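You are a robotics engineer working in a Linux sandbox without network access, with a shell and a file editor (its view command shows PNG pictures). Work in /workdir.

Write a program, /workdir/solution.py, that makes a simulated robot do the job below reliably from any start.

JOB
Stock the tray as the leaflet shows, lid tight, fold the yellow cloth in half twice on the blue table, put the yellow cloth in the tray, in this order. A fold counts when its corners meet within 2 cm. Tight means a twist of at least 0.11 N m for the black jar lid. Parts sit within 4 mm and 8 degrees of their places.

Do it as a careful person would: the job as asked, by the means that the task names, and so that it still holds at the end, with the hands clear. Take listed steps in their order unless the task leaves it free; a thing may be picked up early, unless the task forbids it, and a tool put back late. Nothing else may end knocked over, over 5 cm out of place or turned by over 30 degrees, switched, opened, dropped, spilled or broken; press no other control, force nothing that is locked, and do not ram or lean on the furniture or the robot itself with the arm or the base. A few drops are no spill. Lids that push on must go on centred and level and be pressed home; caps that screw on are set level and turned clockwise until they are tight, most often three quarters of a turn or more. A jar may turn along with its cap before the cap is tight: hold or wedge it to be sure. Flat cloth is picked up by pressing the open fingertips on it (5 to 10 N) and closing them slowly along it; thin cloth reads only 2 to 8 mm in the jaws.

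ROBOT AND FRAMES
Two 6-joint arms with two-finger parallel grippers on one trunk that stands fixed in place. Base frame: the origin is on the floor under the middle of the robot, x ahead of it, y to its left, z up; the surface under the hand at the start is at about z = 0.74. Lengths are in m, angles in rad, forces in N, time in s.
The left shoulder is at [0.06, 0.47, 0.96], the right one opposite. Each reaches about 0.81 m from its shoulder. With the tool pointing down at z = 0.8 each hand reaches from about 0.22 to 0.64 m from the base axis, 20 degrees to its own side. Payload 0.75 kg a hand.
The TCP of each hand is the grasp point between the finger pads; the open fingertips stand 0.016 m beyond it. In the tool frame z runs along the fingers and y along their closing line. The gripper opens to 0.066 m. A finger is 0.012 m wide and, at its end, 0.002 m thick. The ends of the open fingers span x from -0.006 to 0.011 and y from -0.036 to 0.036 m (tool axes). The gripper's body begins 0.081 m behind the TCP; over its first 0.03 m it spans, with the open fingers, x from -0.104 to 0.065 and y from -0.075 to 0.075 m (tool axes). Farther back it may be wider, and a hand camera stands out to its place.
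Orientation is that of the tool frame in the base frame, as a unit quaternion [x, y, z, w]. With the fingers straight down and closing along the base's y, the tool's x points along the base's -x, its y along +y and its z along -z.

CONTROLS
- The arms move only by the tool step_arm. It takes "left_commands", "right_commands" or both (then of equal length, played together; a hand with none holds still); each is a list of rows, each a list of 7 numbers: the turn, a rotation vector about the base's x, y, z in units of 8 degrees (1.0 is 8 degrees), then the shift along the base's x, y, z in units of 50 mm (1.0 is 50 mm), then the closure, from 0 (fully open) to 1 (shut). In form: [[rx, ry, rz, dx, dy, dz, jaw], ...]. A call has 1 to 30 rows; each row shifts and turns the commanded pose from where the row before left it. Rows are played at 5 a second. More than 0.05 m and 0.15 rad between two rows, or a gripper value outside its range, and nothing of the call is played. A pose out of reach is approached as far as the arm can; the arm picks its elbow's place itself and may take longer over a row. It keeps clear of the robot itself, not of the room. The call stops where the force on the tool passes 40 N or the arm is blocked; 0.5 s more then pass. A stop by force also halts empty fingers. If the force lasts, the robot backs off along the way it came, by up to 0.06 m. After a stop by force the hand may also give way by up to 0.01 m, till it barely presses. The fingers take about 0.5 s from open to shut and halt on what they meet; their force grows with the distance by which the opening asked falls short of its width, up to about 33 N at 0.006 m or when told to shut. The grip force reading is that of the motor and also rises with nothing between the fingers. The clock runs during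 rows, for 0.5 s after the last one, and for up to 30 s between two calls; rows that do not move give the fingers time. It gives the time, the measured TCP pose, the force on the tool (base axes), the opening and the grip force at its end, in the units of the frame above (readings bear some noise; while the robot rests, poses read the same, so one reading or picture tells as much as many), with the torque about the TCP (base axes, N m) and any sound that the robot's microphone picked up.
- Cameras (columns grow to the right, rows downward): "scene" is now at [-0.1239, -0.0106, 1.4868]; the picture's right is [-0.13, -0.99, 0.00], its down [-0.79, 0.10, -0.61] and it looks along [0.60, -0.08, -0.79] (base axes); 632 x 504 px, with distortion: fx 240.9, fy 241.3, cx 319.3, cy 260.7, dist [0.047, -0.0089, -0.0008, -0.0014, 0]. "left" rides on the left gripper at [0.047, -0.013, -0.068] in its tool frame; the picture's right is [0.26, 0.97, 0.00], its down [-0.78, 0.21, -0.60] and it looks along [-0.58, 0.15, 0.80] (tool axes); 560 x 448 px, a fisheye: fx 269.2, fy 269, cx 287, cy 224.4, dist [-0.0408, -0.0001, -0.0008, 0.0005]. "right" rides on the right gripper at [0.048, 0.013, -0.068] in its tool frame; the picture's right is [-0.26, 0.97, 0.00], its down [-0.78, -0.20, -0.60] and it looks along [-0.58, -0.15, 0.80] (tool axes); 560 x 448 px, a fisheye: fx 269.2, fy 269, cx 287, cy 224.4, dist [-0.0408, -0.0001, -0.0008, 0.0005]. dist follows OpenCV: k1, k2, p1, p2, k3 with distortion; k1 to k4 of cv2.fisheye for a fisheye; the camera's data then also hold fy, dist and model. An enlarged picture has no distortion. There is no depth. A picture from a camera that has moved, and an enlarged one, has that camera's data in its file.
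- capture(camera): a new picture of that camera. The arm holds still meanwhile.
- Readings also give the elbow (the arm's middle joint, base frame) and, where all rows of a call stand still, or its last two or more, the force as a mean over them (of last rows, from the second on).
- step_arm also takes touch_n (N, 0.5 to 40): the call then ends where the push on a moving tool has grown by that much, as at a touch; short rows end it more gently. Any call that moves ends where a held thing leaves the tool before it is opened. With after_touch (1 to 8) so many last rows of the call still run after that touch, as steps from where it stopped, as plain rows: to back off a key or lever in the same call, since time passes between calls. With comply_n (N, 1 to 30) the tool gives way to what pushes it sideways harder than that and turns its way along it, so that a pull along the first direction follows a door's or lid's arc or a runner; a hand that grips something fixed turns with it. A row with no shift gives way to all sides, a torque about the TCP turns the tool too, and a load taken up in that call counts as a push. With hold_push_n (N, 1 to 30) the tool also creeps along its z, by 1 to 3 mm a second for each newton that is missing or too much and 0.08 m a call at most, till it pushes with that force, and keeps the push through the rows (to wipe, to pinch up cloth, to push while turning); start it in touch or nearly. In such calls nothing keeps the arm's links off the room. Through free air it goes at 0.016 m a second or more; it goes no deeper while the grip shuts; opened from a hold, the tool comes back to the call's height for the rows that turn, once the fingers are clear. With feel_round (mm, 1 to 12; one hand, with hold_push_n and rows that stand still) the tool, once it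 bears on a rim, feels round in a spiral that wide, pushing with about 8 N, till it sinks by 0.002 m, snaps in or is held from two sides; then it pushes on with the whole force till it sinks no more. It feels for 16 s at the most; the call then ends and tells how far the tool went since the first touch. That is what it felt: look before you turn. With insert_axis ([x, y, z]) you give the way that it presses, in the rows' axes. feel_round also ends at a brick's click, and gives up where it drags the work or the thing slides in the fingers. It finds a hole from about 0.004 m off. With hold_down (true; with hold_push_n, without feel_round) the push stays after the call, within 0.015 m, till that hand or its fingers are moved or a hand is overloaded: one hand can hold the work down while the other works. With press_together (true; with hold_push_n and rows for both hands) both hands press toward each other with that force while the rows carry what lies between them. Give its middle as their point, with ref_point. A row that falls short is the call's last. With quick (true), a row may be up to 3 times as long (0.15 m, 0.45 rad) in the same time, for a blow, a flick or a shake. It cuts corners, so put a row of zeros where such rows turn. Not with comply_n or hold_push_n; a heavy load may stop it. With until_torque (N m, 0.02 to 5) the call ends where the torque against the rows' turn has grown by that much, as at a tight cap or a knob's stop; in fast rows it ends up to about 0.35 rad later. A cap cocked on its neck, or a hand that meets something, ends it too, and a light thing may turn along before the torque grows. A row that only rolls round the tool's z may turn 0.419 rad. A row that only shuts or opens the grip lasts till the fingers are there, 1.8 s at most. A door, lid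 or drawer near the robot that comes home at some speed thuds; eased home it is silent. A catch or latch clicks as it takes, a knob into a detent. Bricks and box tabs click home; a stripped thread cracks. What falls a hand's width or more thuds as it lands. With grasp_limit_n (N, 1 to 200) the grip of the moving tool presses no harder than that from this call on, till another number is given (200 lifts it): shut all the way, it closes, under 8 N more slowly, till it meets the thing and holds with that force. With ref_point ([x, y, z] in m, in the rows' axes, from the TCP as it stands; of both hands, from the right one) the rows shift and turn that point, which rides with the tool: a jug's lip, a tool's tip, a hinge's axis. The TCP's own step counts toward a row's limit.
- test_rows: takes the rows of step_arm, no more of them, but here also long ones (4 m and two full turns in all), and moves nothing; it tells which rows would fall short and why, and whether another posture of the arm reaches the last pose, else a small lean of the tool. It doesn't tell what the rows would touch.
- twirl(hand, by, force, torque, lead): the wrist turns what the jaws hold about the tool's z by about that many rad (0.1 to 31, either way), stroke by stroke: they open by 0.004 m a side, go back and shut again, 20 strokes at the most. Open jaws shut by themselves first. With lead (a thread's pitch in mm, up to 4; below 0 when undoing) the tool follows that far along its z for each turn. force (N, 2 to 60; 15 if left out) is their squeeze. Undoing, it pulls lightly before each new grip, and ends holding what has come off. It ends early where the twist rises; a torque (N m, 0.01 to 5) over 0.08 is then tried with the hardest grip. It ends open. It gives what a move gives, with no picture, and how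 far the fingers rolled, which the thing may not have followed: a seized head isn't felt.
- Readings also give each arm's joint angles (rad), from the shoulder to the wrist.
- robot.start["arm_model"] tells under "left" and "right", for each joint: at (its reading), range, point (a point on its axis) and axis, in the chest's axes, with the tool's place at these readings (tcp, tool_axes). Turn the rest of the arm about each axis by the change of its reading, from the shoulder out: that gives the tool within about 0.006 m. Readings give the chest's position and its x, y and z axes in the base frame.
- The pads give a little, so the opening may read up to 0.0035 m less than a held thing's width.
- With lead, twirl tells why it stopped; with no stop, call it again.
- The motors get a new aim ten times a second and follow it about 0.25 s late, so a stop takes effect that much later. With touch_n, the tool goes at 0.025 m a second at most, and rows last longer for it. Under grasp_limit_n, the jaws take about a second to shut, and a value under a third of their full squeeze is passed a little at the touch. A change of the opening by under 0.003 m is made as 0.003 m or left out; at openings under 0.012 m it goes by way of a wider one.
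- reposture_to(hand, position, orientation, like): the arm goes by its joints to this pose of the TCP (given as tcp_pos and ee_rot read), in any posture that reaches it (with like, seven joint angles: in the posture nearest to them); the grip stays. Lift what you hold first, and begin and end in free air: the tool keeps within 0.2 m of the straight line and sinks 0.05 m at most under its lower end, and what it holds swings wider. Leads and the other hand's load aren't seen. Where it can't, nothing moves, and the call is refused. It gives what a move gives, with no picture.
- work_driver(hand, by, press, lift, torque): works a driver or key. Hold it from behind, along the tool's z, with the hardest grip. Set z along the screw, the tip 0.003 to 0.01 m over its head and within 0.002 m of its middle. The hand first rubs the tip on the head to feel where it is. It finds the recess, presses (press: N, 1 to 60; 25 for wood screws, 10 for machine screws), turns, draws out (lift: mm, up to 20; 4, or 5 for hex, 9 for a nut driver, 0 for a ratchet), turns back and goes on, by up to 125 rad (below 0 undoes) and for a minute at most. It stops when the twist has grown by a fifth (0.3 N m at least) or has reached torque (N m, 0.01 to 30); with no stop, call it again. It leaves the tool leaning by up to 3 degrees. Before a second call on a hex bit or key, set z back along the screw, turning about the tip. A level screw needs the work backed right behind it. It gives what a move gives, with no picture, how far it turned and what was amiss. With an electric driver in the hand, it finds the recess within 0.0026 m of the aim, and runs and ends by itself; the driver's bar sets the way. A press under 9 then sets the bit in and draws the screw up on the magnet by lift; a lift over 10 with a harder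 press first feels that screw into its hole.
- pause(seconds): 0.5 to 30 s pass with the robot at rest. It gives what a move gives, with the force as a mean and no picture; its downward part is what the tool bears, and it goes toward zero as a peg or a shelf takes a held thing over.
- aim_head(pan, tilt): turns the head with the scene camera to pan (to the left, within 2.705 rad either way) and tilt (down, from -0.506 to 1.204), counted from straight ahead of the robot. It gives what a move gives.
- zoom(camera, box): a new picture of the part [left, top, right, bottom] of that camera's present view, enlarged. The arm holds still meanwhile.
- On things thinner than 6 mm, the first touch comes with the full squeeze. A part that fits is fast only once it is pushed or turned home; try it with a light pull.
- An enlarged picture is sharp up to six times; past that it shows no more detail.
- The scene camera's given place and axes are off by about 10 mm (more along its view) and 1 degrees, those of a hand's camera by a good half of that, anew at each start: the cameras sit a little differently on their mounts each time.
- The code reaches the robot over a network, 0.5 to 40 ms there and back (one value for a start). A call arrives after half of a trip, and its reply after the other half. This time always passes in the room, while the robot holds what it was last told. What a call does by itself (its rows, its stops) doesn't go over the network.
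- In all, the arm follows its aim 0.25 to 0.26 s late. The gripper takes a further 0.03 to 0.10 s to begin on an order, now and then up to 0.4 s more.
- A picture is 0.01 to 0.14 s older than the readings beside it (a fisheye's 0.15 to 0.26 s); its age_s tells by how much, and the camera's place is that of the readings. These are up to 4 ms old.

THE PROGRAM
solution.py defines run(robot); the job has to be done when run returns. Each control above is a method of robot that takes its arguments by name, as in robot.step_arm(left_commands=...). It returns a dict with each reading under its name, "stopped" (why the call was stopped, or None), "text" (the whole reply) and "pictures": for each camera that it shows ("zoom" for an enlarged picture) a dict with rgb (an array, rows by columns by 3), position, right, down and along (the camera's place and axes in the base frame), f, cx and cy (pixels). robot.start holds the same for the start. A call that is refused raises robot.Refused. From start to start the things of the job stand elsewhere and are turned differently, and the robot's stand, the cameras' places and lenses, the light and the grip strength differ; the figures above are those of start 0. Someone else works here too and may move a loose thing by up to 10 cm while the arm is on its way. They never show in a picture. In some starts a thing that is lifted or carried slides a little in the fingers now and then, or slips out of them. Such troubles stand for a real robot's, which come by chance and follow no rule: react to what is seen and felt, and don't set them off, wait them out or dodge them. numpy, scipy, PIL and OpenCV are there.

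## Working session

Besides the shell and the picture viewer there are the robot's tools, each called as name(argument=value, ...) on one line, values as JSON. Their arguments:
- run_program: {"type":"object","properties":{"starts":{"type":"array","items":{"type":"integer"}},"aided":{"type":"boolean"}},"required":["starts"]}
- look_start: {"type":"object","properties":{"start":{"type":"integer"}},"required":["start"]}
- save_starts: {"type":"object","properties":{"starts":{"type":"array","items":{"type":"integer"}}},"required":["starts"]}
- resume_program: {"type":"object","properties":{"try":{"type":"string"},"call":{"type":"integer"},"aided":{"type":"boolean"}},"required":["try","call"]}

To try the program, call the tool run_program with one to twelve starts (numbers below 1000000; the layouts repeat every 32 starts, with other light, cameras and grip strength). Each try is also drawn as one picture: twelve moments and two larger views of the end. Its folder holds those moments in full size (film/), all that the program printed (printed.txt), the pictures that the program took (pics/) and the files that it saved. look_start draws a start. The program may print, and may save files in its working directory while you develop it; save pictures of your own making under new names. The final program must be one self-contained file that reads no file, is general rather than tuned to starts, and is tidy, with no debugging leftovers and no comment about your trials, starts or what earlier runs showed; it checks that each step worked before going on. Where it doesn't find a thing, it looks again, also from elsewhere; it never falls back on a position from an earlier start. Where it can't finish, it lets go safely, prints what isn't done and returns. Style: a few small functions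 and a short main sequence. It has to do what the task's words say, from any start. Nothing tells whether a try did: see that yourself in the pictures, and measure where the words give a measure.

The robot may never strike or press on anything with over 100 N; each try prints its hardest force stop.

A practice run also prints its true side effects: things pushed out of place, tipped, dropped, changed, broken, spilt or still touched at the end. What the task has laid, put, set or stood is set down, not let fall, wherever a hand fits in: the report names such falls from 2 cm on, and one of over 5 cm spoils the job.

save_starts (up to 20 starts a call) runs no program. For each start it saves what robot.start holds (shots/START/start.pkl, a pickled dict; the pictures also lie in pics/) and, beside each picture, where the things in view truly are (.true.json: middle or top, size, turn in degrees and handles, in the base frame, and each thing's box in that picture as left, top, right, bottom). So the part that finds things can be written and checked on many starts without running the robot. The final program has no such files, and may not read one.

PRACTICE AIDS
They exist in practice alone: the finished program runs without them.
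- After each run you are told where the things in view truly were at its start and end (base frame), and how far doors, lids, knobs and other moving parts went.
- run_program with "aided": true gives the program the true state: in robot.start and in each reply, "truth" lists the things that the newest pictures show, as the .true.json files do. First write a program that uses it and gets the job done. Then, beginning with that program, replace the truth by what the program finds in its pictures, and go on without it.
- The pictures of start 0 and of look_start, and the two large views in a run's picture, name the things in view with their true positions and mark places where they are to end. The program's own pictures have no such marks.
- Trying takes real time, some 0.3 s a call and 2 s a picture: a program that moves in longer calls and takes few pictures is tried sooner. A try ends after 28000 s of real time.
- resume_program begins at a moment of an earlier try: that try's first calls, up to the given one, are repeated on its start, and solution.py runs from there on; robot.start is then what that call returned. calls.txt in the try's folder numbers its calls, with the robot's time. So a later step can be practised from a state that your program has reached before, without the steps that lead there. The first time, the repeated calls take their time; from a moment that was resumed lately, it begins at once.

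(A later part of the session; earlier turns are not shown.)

View /tmp/m.png

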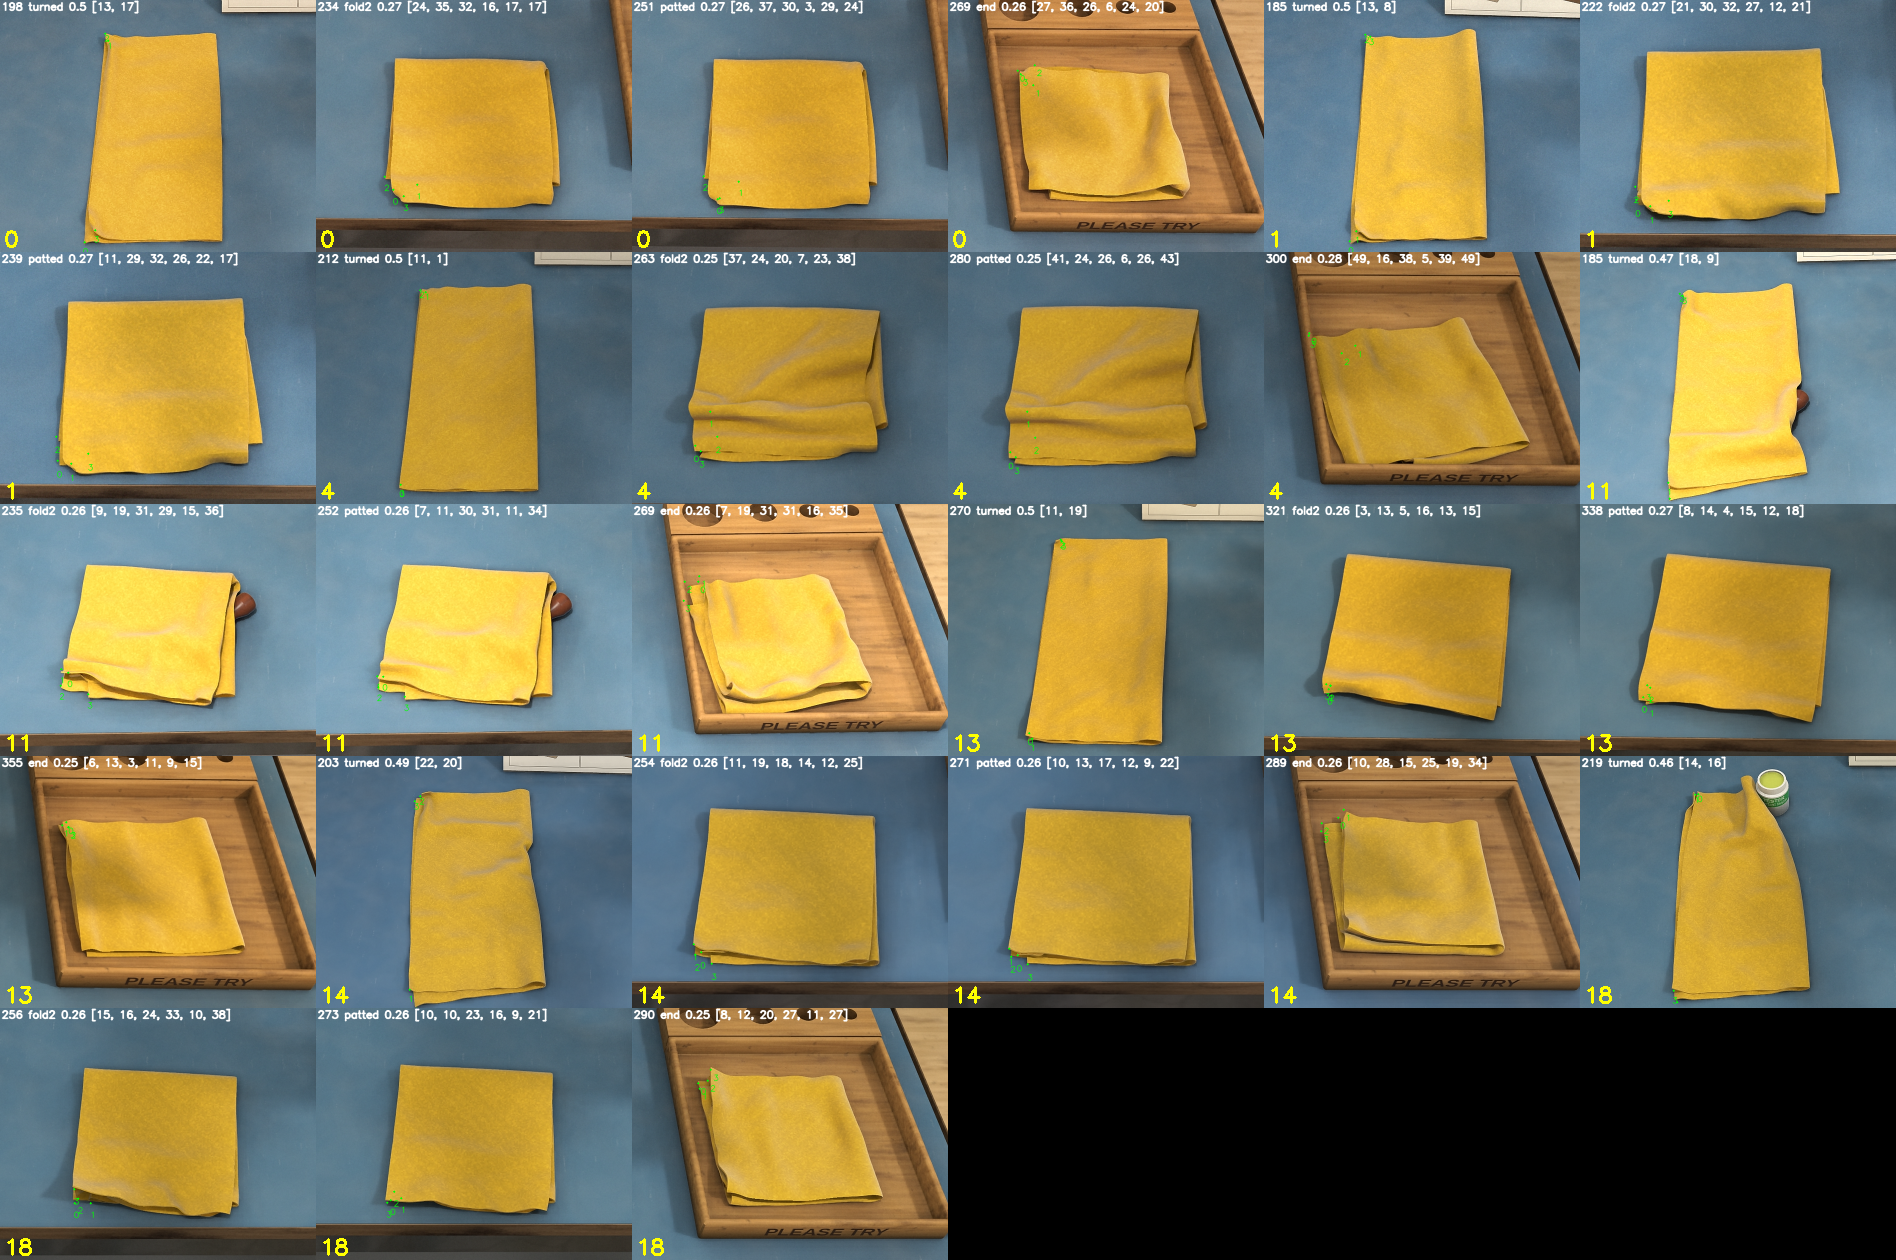

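```bash
cd /workdir && wc -l src/*.py dev/harness.py exp/*.py && cat src/85_handling.py
```

```text
    93 src/10_geometry.py
   138 src/20_view.py
   241 src/30_arm.py
    80 src/40_tray.py
   147 src/50_parts.py
   205 src/60_bench.py
   214 src/70_stock.py
   103 src/80_cloth.py
   380 src/85_handling.py
   101 dev/harness.py
    18 exp/cal.py
    26 exp/cloth1.py
    13 exp/cloth2.py
    15 exp/cloth3.py
    17 exp/cloth4.py
    31 exp/crease.py
    16 exp/fold1.py
     4 exp/fold2.py
    23 exp/gentle.py
    17 exp/iron.py
    32 exp/lay.py
    25 exp/stock.py
     7 exp/survey.py
    10 exp/twopress.py
  1956 total
# ---------------------------------------------------------------- handling the cloth

TIPS = np.array([0.002, 0, 0.016])  # the fingertips in tool axes
SPANS = {1: 0.03, 2: 0.049, 4: 0.05}  # by layers: how far apart the fingers are set down for a pinch
SPRING = 0.011  # how far a pinched edge springs out when the fingers let go


class Pick(namedtuple("Pick", "cost spot pose span")):
    """A tool pose from which the fingers, set down a span apart, pinch the cloth at a spot."""

    def moved(self, by):
        return self._replace(pose=shifted(self.pose, by), spot=self.spot._replace(at=self.spot.at + by, rim=self.spot.rim + by))


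def fingertips(arm):
    return apply(arm.pose, TIPS)


def level(point, height=0.0):
    return np.r_[point[:2], TABLE + height]


def holding(*arms):
    return all(arm.closure == 1 and arm.width > 0.0008 for arm in arms)


def heading_of(arm, turn=0.0):
    """The hand's heading after turning it by some degrees, as far as its wrist can roll all over the table."""
    ahead = bearing(arm.pose[:3, 3] - arm.shoulder)
    heading = ahead + wrapped(bearing(np.cross(arm.pose[:3, 1], UP)) - ahead) + turn
    return np.clip(heading, -130 - 35 * arm.sign, 130 - 35 * arm.sign)


def reaching(arm, grip):
    """Tool pose for this pose of the fingertips, tilted outward as far as the reach needs."""
    axis = unit(np.cross(grip[:3, 3] - arm.shoulder, UP))
    poses = [nudged(grip, np.r_[0, 0, 0, np.radians(tilt) * axis]) @ frame(-TIPS) for tilt in range(0, 75, 3)]
    return next((pose for pose in poses if arm.stretch(pose) < REACH - 0.018), poses[-1])


def carry(grips, way, speed=0.2):
    """Take the cloth through the poses of the way, in which `grips` gives each hand's fingertips."""
    together({arm: [reaching(arm, pose @ grip) for pose in way] for arm, grip in grips.items()}, speed)
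    if not holding(*grips) or any(length(fingertips(arm) - (way[-1] @ grip)[:3, 3]) > 0.025 for arm, grip in grips.items()):
        raise Trouble("the cloth could not be carried")


def draw_along(arm, points, turn=0.0, speed=0.2):
    carry({arm: tool((0, 0, 0), heading_of(arm, turn))}, [frame(point) for point in points], speed)


def pinching(bench, arm, spot, heading, lean, things):
    """A way to close the fingers over the rim at a spot, with the outer one on the table."""
    span, rise = SPANS[spot.layers], THICK * (spot.layers - 0.4)
    centre = frame(level(spot.at + (0.008 - span / 2) * spot.out, rise / 2), rise / span * np.cross(UP, spot.out))
    toe = TIPS + (np.clip(lean / 800, -0.006, 0.007), 0, 0)  # a leaning finger stands on its corner
    pose = centre @ tool((0, 0, 0), heading, lean) @ frame(-toe)
    roll = abs(wrapped(heading - bearing(spot.at - arm.shoulder))) / 90
    cost = effort(arm, pose, span, things) if bench.on_table(spot.at + 0.008 * spot.out) else np.inf
    return Pick(cost + abs(lean) / 12 + roll ** 2, spot, pose, span)


def best_pinching(bench, arm, spots, headings=None, leans=(0, 10, 20, -10, -20, 28, 36)):
    things, best = bench.obstacles(), Pick(np.inf, None, None, None)
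    for lean in leans:
        for spot in spots if abs(lean) / 12 < best.cost else ():
            picks = [pinching(bench, arm, spot, heading, lean, things) for heading in headings or bearing(spot.out) + np.array([90, -90])]
            best = min(best, *picks, key=lambda pick: pick.cost)
    return best


def bearing_down(arms):
    return {"hold_push_n": 7, "insert_axis": unit(sum(arm.way(-UP) for arm in arms)).tolist()}


def sweep(picks):
    """Bear down on the open fingertips and close them while the inner one keeps its place; gives their openings."""
    play_both({arm: arm.rest(5) for arm in picks}, **bearing_down(picks))
    rows = {}
    for arm, pick in picks.items():
        step = arm.nudge(-pick.spot.out * (arm.width / 2 + 0.004) / 6)[:6]
        closures, arm.closure, arm.drive[1] = np.linspace(arm.closure, 1, 7)[1:], 1.0, 1
        rows[arm] = [step + [float(closure)] for closure in closures] + arm.rest(3)
    before = {arm: fingertips(arm) for arm in picks}  #DEV
    stopped = play_both(rows, **bearing_down(picks))
    for arm, pick in picks.items(): trace("sweep", arm.side, arm.width, "moved", np.round(1000 * (fingertips(arm) - before[arm]), 1), "off", np.round(1000 * (before[arm] - apply(pick.pose, TIPS)), 1), arm.force, stopped or "")  #DEV
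    widths = {arm: arm.width for arm in picks}
    together({arm: [raised(arm.pose, 0.008)] for arm in picks}, 0.1)
    return widths


def pinch(bench, picks):
    """Pinch the cloth up with one or both hands, where their cameras find the spots; gives whether they hold it."""
    if any(pick.cost == np.inf for pick in picks.values()):
        return False
    empty = dict(picks)
    for attempt in range(3):
        for arm, pick in empty.items():
            if attempt:
                release(arm, width=pick.span)
            arm.closure = 1 - pick.span / OPEN
            bench.travel(arm, arm.within_reach(pick.pose @ frame((0, 0, -0.09))))
            radius = length(pick.spot.rim - pick.spot.at).max() + 0.06
            shift, miss = Outline(bench, arm.look(), pick.spot.at, radius, pick.spot.layers).shift_of(pick.spot)
            trace("spot", arm.side, pick.spot.at, np.round(shift * 1000), round(miss * 1000, 1))  #DEV
            empty[arm] = pick = pick.moved(shift)
            arm.move(raised(pick.pose, 0.03))
            arm.lower(raised(pick.pose, 0.004 + 0.001 * pick.spot.layers))
        widths = sweep(empty)
        for arm, pick in empty.items(): arm.look(); trace("pinch", arm.side, pick.spot.at, round(bearing(pick.spot.out)), np.round(pick.pose[:3, 2], 2), "width", arm.width, attempt, "tips", fingertips(arm), "truth", cloth_truth(arm))  #DEV
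        # a loop with a flat top keeps the fingers apart and lets the inner one of two loose layers go
        empty = {arm: pick.moved((0.018 - pick.span) * pick.spot.out) for arm, pick in empty.items()
                 if not holding(arm) or pick.spot.layers == 2 and arm is bench.left and widths[arm] > 0.005}
        if not empty:
            break
    return holding(*picks)


def release(*arms, width=0.04):
    for arm in arms:
        arm.closure = 1 - width / OPEN
    poses = {arm: raised(arm.pose, width / 2 * abs(arm.pose[2, 1])) for arm in arms}  # a tilted hand's lower finger sinks
    together({arm: [pose] * 4 + [arm.within_reach(pose @ frame((0, 0, -up))) for up in (0.04, 0.1)] for arm, pose in poses.items()}, 0.12)


def put_down(bench):
    """Whatever the hands still hold of the cloth, lay it on the free table."""
    for arm in bench.arms[::-1]:
        if holding(arm) and not (arm is bench.right and holding(bench.left)):
            way = [level(fingertips(arm), 0.4), bench.spot(0.12, 0.15, 0.4), bench.spot(0.25, 0.22 + 0.1 * arm.sign, 0.04)]
            together({arm: [reaching(arm, tool(point, heading_of(arm))) for point in way]})
        release(arm)
        bench.park(arm)


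def aside(bench, y, least):
    """How far from the tray to work so as to be at this y between the arms, but at least so far."""
    return max(y - bench.spot(0, 0)[1], least)


def between(bench):
    """The level pose between the two pinches whose y axis points from the right one to the left one."""
    left, right = map(fingertips, bench.arms)
    return frame((left + right) / 2, np.radians(bearing(left - right) - 90) * UP)


def lay(bench, grips, stage, path):
    """Hang the cloth over the path's first (x, z) in the stage's axes, and draw its lower part along the table."""
    start, way = between(bench), [stage @ frame((x, 0, z)) for x, z in path]
    start[2, 3] = max(start[2, 3] + 0.1, TABLE + 0.14)
    carry(grips, [nudged(start, part * gap(start, way[0])) for part in np.linspace(0, 1, 5)] + way[1:2])
    carry(grips, way[2:], 0.12)


def lay_over_edge(bench, grips, y, drop):
    """Let the cloth hang by this drop before the table, and draw it over the near edge."""
    path = (0.07, drop + 0.05), (-0.03, drop + 0.03), (-0.03, drop - 0.05), (0.1, drop - 0.09), (drop - 0.025, 0.11)
    lay(bench, grips, frame(bench.spot(0, y), turn_of(bench.desk)), path)


def lay_out(bench, margin, drop):
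    """Lay the cloth out from whatever the hands hold; the right one keeps this margin from the tray."""
    yaw, span = bearing(bench.desk[:3, 0]), min(length(fingertips(bench.left) - fingertips(bench.right)), 0.34)
    turn = wrapped(yaw - bearing(between(bench)[:3, 0]))
    trace("apart", round(span, 3), round(turn))  #DEV
    lay_over_edge(bench, {arm: tool((0, arm.sign * span / 2, 0), heading_of(arm, turn) - yaw) for arm in bench.arms}, margin + span / 2, drop)


def set_down(bench):
    """Draw the cloth out to its end, lower it as far as there is room for the hands, and open the right one."""
    things, paths = bench.obstacles(), {}
    for arm in bench.arms:
        poses = [reaching(arm, tool(level(fingertips(arm) + (0.12 - z) * 0.7 * bench.desk[:3, 0], z), heading_of(arm)))
                 for z in np.arange(0.02, 0.1, 0.01)]
        paths[arm] = [next((pose for pose in poses if clearance(pose, 0.05, things) > 0.008), arm.pose)]
    together(paths, 0.12)
    release(bench.right)


# ---------------------------------------------------------------- spreading the cloth

def shake_out(bench, anchor):
    """Lift the cloth by a tip with the left hand, let it hang, and draw it out on the table, keeping hold.

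    What lies farthest from where it was held before (the anchor) is likely to be a corner. Gives the tip's doubt."""
    arm, way, outline = bench.left, unit(bench.spot(0.3, 0.4) - bench.spot(0, 0)), see_cloth(bench)
    tips, choices = list(outline.tips()), []
    fars = [0.2 if anchor is None else length(tip.at - anchor) for tip in tips]
    for tip, far in zip(tips, fars):
        pick = best_pinching(bench, arm, outline.spots(tip))
        doubt = min(tip.doubt, 1) if far > max(0.25, max(fars) - 0.02) else tip.doubt + 1
        choices.append((pick.cost / 4 + doubt + 5 * (far < 0.12), doubt, pick))
    for _, doubt, pick in sorted(choices, key=lambda c: c[0])[:4]:
        if pinch(bench, {arm: pick}):
            start = bench.spot(0.03, aside(bench, -0.135, 0.02))
            draw_along(arm, [level(fingertips(arm), 0.04), level((pick.spot.at + outline.centre) / 2, 0.25)])
            path = [(0.12, 0.48), (0, 0.48), (0.03, 0.44), (0.13, 0.39), (0.29, 0.23), (0.445, 0.04), (0.465, 0.02)]
            turn = wrapped(2 * (bearing(way) - bearing(pick.spot.out))) / 2
            draw_along(arm, [level(start + far * way, z) for far, z in path], turn, 0.17)
            return doubt
    raise Trouble("the cloth could not be picked up")


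def best_chord(bench, outline, anchor):
    """The picks by which the cloth is likeliest to hang open, with none for the left hand if it keeps its anchor.

    Gives them with the doubts that the left and the right one are at corners, or None if no pair will do."""
    left, right = bench.arms
    tips, weight, best = list(outline.tips()), np.clip(3 * (1 - outline.share), 0.3, 1.5), (11, None)
    lefts = [({left: best_pinching(bench, left, outline.spots(tip))}, tip) for tip in tips] + [({}, anchor)] * bool(anchor)
    for tip in tips:
        pick = best_pinching(bench, right, outline.spots(tip))
        for picks, other in lefts:
            chord = other.at - tip.at
            far, doubts = length(chord), min(tip.doubt, 3) + min(other.doubt, 3)
            if far > 0.35 and other is anchor and outline.share < 0.7:  # opposite corners would fold it in two
                side = best_pinching(bench, right, outline.beside(tip, 0.09))
                best = min(best, (side.cost / 4 + doubts + 2, ({right: side}, other.doubt, 3)), key=lambda b: b[0])
            if 0.18 < far < 0.35 and chord @ bench.desk[:3, 1] > -0.05:
                cost = pick.cost / 4 + sum(p.cost / 4 + 1.5 for p in picks.values()) + weight * doubts
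                cost += abs(far - 0.305) / 0.04 + outline.bulge(tip.at, other.at) / 0.01 + 4 * (far < 0.29 and outline.share > 0.6)
                best = min(best, (cost, ({**picks, right: pick}, other.doubt, tip.doubt)), key=lambda b: b[0])
    trace("chord", round(best[0], 1), best[1] and [p.spot.at for p in best[1][0].values()], best[1] and best[1][1:])  #DEV
    return best[1]


def free_edge(bench, outline):
    """The picks at the two ends of the cloth's near edge, if that lies flat, whole and within reach."""
    end = outline.end(-bench.desk[:3, 0], 0.06)
    trace("step", round(outline.share, 2), "end", round(end.width, 3), round(end.flaw, 3), round(bearing(end.pose[:3, 0])))  #DEV
    if outline.share > 0.6 and abs(end.width - SIDE) < 0.02 and end.flaw < 0.02:
        picks = {arm: best_pinching(bench, arm, [outline.on_end(end, arm.sign, INSET)], [bearing(end.pose[:3, 0]) - 90])
                 for arm in bench.arms}
        return picks if all(pick.cost < np.inf for pick in picks.values()) else None


def spread(bench):
    """Open the cloth out until one of its edges lies free towards the robot; gives the picks at its two ends."""
    left, doubt, lays = bench.left, 3, 0
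    for _ in range(16):
        bench.park(*[arm for arm in bench.arms if not holding(arm)])
        outline, anchor = see_cloth(bench), Tip(level(fingertips(left)), None, doubt) if holding(left) else None
        snap(bench, "spread", outline)  #DEV
        edge = free_edge(bench, outline)
        chord = best_chord(bench, outline, anchor) if not edge and lays < 4 else None
        if anchor and (not chord or left in chord[0]):
            release(left)
        if edge:
            return edge
        if not chord:
            bench.park()
            doubt, lays = shake_out(bench, anchor and anchor.at), 0
        elif pinch(bench, chord[0]):
            margin, drop = (0.05, 0.29) if chord[2] < 2 or outline.share > 0.7 else (0.1, 0.26)
            lay_out(bench, aside(bench, -0.11, margin), drop)
            set_down(bench)
            doubt, lays = chord[1] + 0.5, lays + 1
        else:
            release(*chord[0])
            lays += 0.5
    raise Trouble("the cloth could not be spread out")


# ---------------------------------------------------------------- folding the cloth

def take_end(bench, picks, most, stances):
    """Pinch an end of the cloth with both hands; gives their grips, at most so far apart, with these headings and leans."""
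    if not pinch(bench, picks):
        raise Trouble("the cloth could not be picked up")
    span = min(length(fingertips(bench.left) - fingertips(bench.right)) + 0.004, most)
    return {arm: tool((0, arm.sign * span / 2, 0), *stance) for arm, stance in zip(bench.arms, stances)}


def fold_back(bench, grips, layers, sideways):
    """Bring the held end back onto the one that trails on the table, and let go; gives the cloth's outline."""
    held, outline = between(bench), see_cloth(bench, layers)
    end = outline.end(-held[:3, 0])
    snap(bench, "lay", outline)  #DEV
    trace("trailing", layers, round(end.width, 3), round(end.flaw, 3), round(bearing(end.pose[:3, 0])), apply(inv(end.pose), held[:3, 3]).round(3), end.pose[:3, 3].round(4))  #DEV
    if abs(end.width - SIDE / layers) > 0.02 or end.flaw > 0.022 or apply(inv(end.pose), held[:3, 3])[0] > -0.2:
        raise Trouble("the cloth did not lie flat")
    goal = end.pose @ frame((-SPRING, -sideways(end), 0), np.pi * UP)
    carry(grips, [goal @ frame((x, 0, z)) for x, z in ((0.14, 0.115), (0.05, 0.065), (0, 0.004 + 0.004 * layers))], 0.1)
    snap(bench, "held")  #DEV
    release(*grips, width=SPANS[layers])
    bench.park()
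    return see_cloth(bench, 2 * layers)


def first_fold(bench):
    """Fold the cloth so that its corners meet near the robot."""
    grips = take_end(bench, spread(bench), SIDE - 2 * INSET, ((90, 0), (90, 0)))
    lay_over_edge(bench, grips, aside(bench, 0.06, 0.2), 0.3)
    outline = fold_back(bench, grips, 1, lambda end: 0)
    snap(bench, "fold1", outline)  #DEV
    return outline


def bear_on(bench, grips, width):
    """Press on the cloth with the fingertips at these poses, so far apart."""
    for arm, grip in grips.items():
        arm.closure, pose = 1 - width / OPEN, reaching(arm, grip)
        bench.travel(arm, arm.within_reach(raised(pose, 0.035)))
        arm.lower(raised(pose, 0.006))
    play_both({arm: arm.rest(5) for arm in grips}, **bearing_down(grips))
    for arm in grips:
        arm.drive[1] = 1
        trace("bear", arm.side, fingertips(arm), np.round(1000 * (fingertips(arm) - grips[arm][:3, 3]), 1), arm.force)  #DEV


def lift(*arms):
    together({arm: [arm.within_reach(raised(arm.pose, 0.04))] for arm in arms}, 0.12)


def crease(bench, outline):
    """Press the left half of the strip's fold flat, so that its layers keep together there."""
    spine = outline.end(bench.desk[:3, 0], 0.1)
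    for inset in (0.045, 0.078):
        bear_on(bench, {bench.left: spine.pose @ tool((-0.007, spine.width / 2 - inset, 0))}, OPEN)
        lift(bench.left)
    snap(bench, "creased")  #DEV


def turn_strip(bench, outline):
    """Slide the strip round under two fingertips, till its right end faces the robot."""
    start = outline.end(-bench.desk[:3, 0], 0.1).pose @ frame((-SIDE / 4, 0, 0), np.pi * UP)
    goal = frame(bench.spot(0.185, aside(bench, 0.085, 0.2), start[2, 3] - TABLE), turn_of(bench.desk) - np.pi / 2 * UP)
    grips = {arm: tool((0, 0.12 * arm.sign, 0), 130 - 40 * arm.sign) for arm in bench.arms}
    bear_on(bench, {arm: start @ grip for arm, grip in grips.items()}, 0)
    way = [nudged(start, gap(start, goal) * np.repeat([min(1.4 * part, 1), part], 3)) for part in np.linspace(0, 1, 7)[1:]]
    spots = {arm: shifted(grip, apply(inv(start), fingertips(arm)) - grip[:3, 3]) for arm, grip in grips.items()}
    together({arm: [reaching(arm, pose @ grip) for pose in way] for arm, grip in spots.items()}, 0.11, **bearing_down(grips))
    lift(*grips)
    bench.park()
    outline = see_cloth(bench, 2)
    snap(bench, "turned", outline)  #DEV
    return outline


def second_fold(bench, outline):
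    """Fold the strip with the hands leaning apart, so that its corners meet near the robot."""
    end, insets, stances = outline.end(-bench.desk[:3, 0], 0.25), (0.019, 0.012), ((90, -15), (-90, -15))
    trace("strip", round(outline.share, 3), round(end.width, 3), round(end.flaw, 3), round(bearing(end.pose[:3, 0])), end.pose[:3, 3].round(4))  #DEV
    picks = {arm: best_pinching(bench, arm, [outline.on_end(end, arm.sign, inset)], [bearing(end.pose[:3, 0]) + 180 + heading],
                                (lean, lean - 6, lean - 12)) for arm, inset, (heading, lean) in zip(bench.arms, insets, stances)}
    grips = take_end(bench, picks, SIDE / 2 - sum(insets), stances)
    snap(bench, "gathered")  #DEV
    carry(grips, [between(bench) @ frame((0.03, 0, 0.06))], 0.12); snap(bench, "lifted")  #DEV
    lay_over_edge(bench, grips, aside(bench, -0.01, 0.115), 0.285)
    outline = fold_back(bench, grips, 2, lambda end: end.width / 2 - insets[0] - 0.003 - grips[bench.left][1, 3])
    snap(bench, "fold2", outline)  #DEV
    return outline


def pat(bench, outline):
    """Press the packet's open end flat."""
    end = outline.end(-bench.desk[:3, 0])
    for inside, inset in ((0.02, 0.052), (0.008, 0.042)):
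        bear_on(bench, {bench.left: end.pose @ tool((-inside, inset - end.width / 2, 0), 180)}, OPEN)
        lift(bench.left)
    bench.park()
    outline = see_cloth(bench, 4)
    snap(bench, "patted", outline)  #DEV
    return outline


def stow(bench, outline):
    """Draw the folded cloth by its last crease round and over the tray's wall, so that its layers stay flat."""
    arm, end = bench.right, outline.end(bench.desk[:3, 0])
    spot = outline.on_end(end, 1, end.width / 2)
    if not pinch(bench, {arm: best_pinching(bench, arm, [spot], [bearing(spot.out) + 90], (12, 20, 28))}):
        raise Trouble("the folded cloth could not be picked up")
    well, height = bench.tray.pose @ frame((*Tray.WELL, 0)), 0.05
    (x, y, _), yaw = apply(inv(well), spot.at - SIDE / 4 * spot.out), np.radians(wrapped(bearing(spot.out) - bearing(well[:3, 0])))
    way = [frame((x - x * np.sin(a), y + x - x * np.cos(a), height), (yaw * (1 - a / 1.57) - a) * UP) for a in np.linspace(0, 1.57, 6)]
    way += [frame((0, y, z), -1.57 * UP) for y, z in ((0.03, height), (-0.005, 0.02))]
    carry({arm: tool((SIDE / 4 - 0.042, 0, 0), 90, 12)}, [well @ pose for pose in way], 0.08)
    release(arm, width=0.05)
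```

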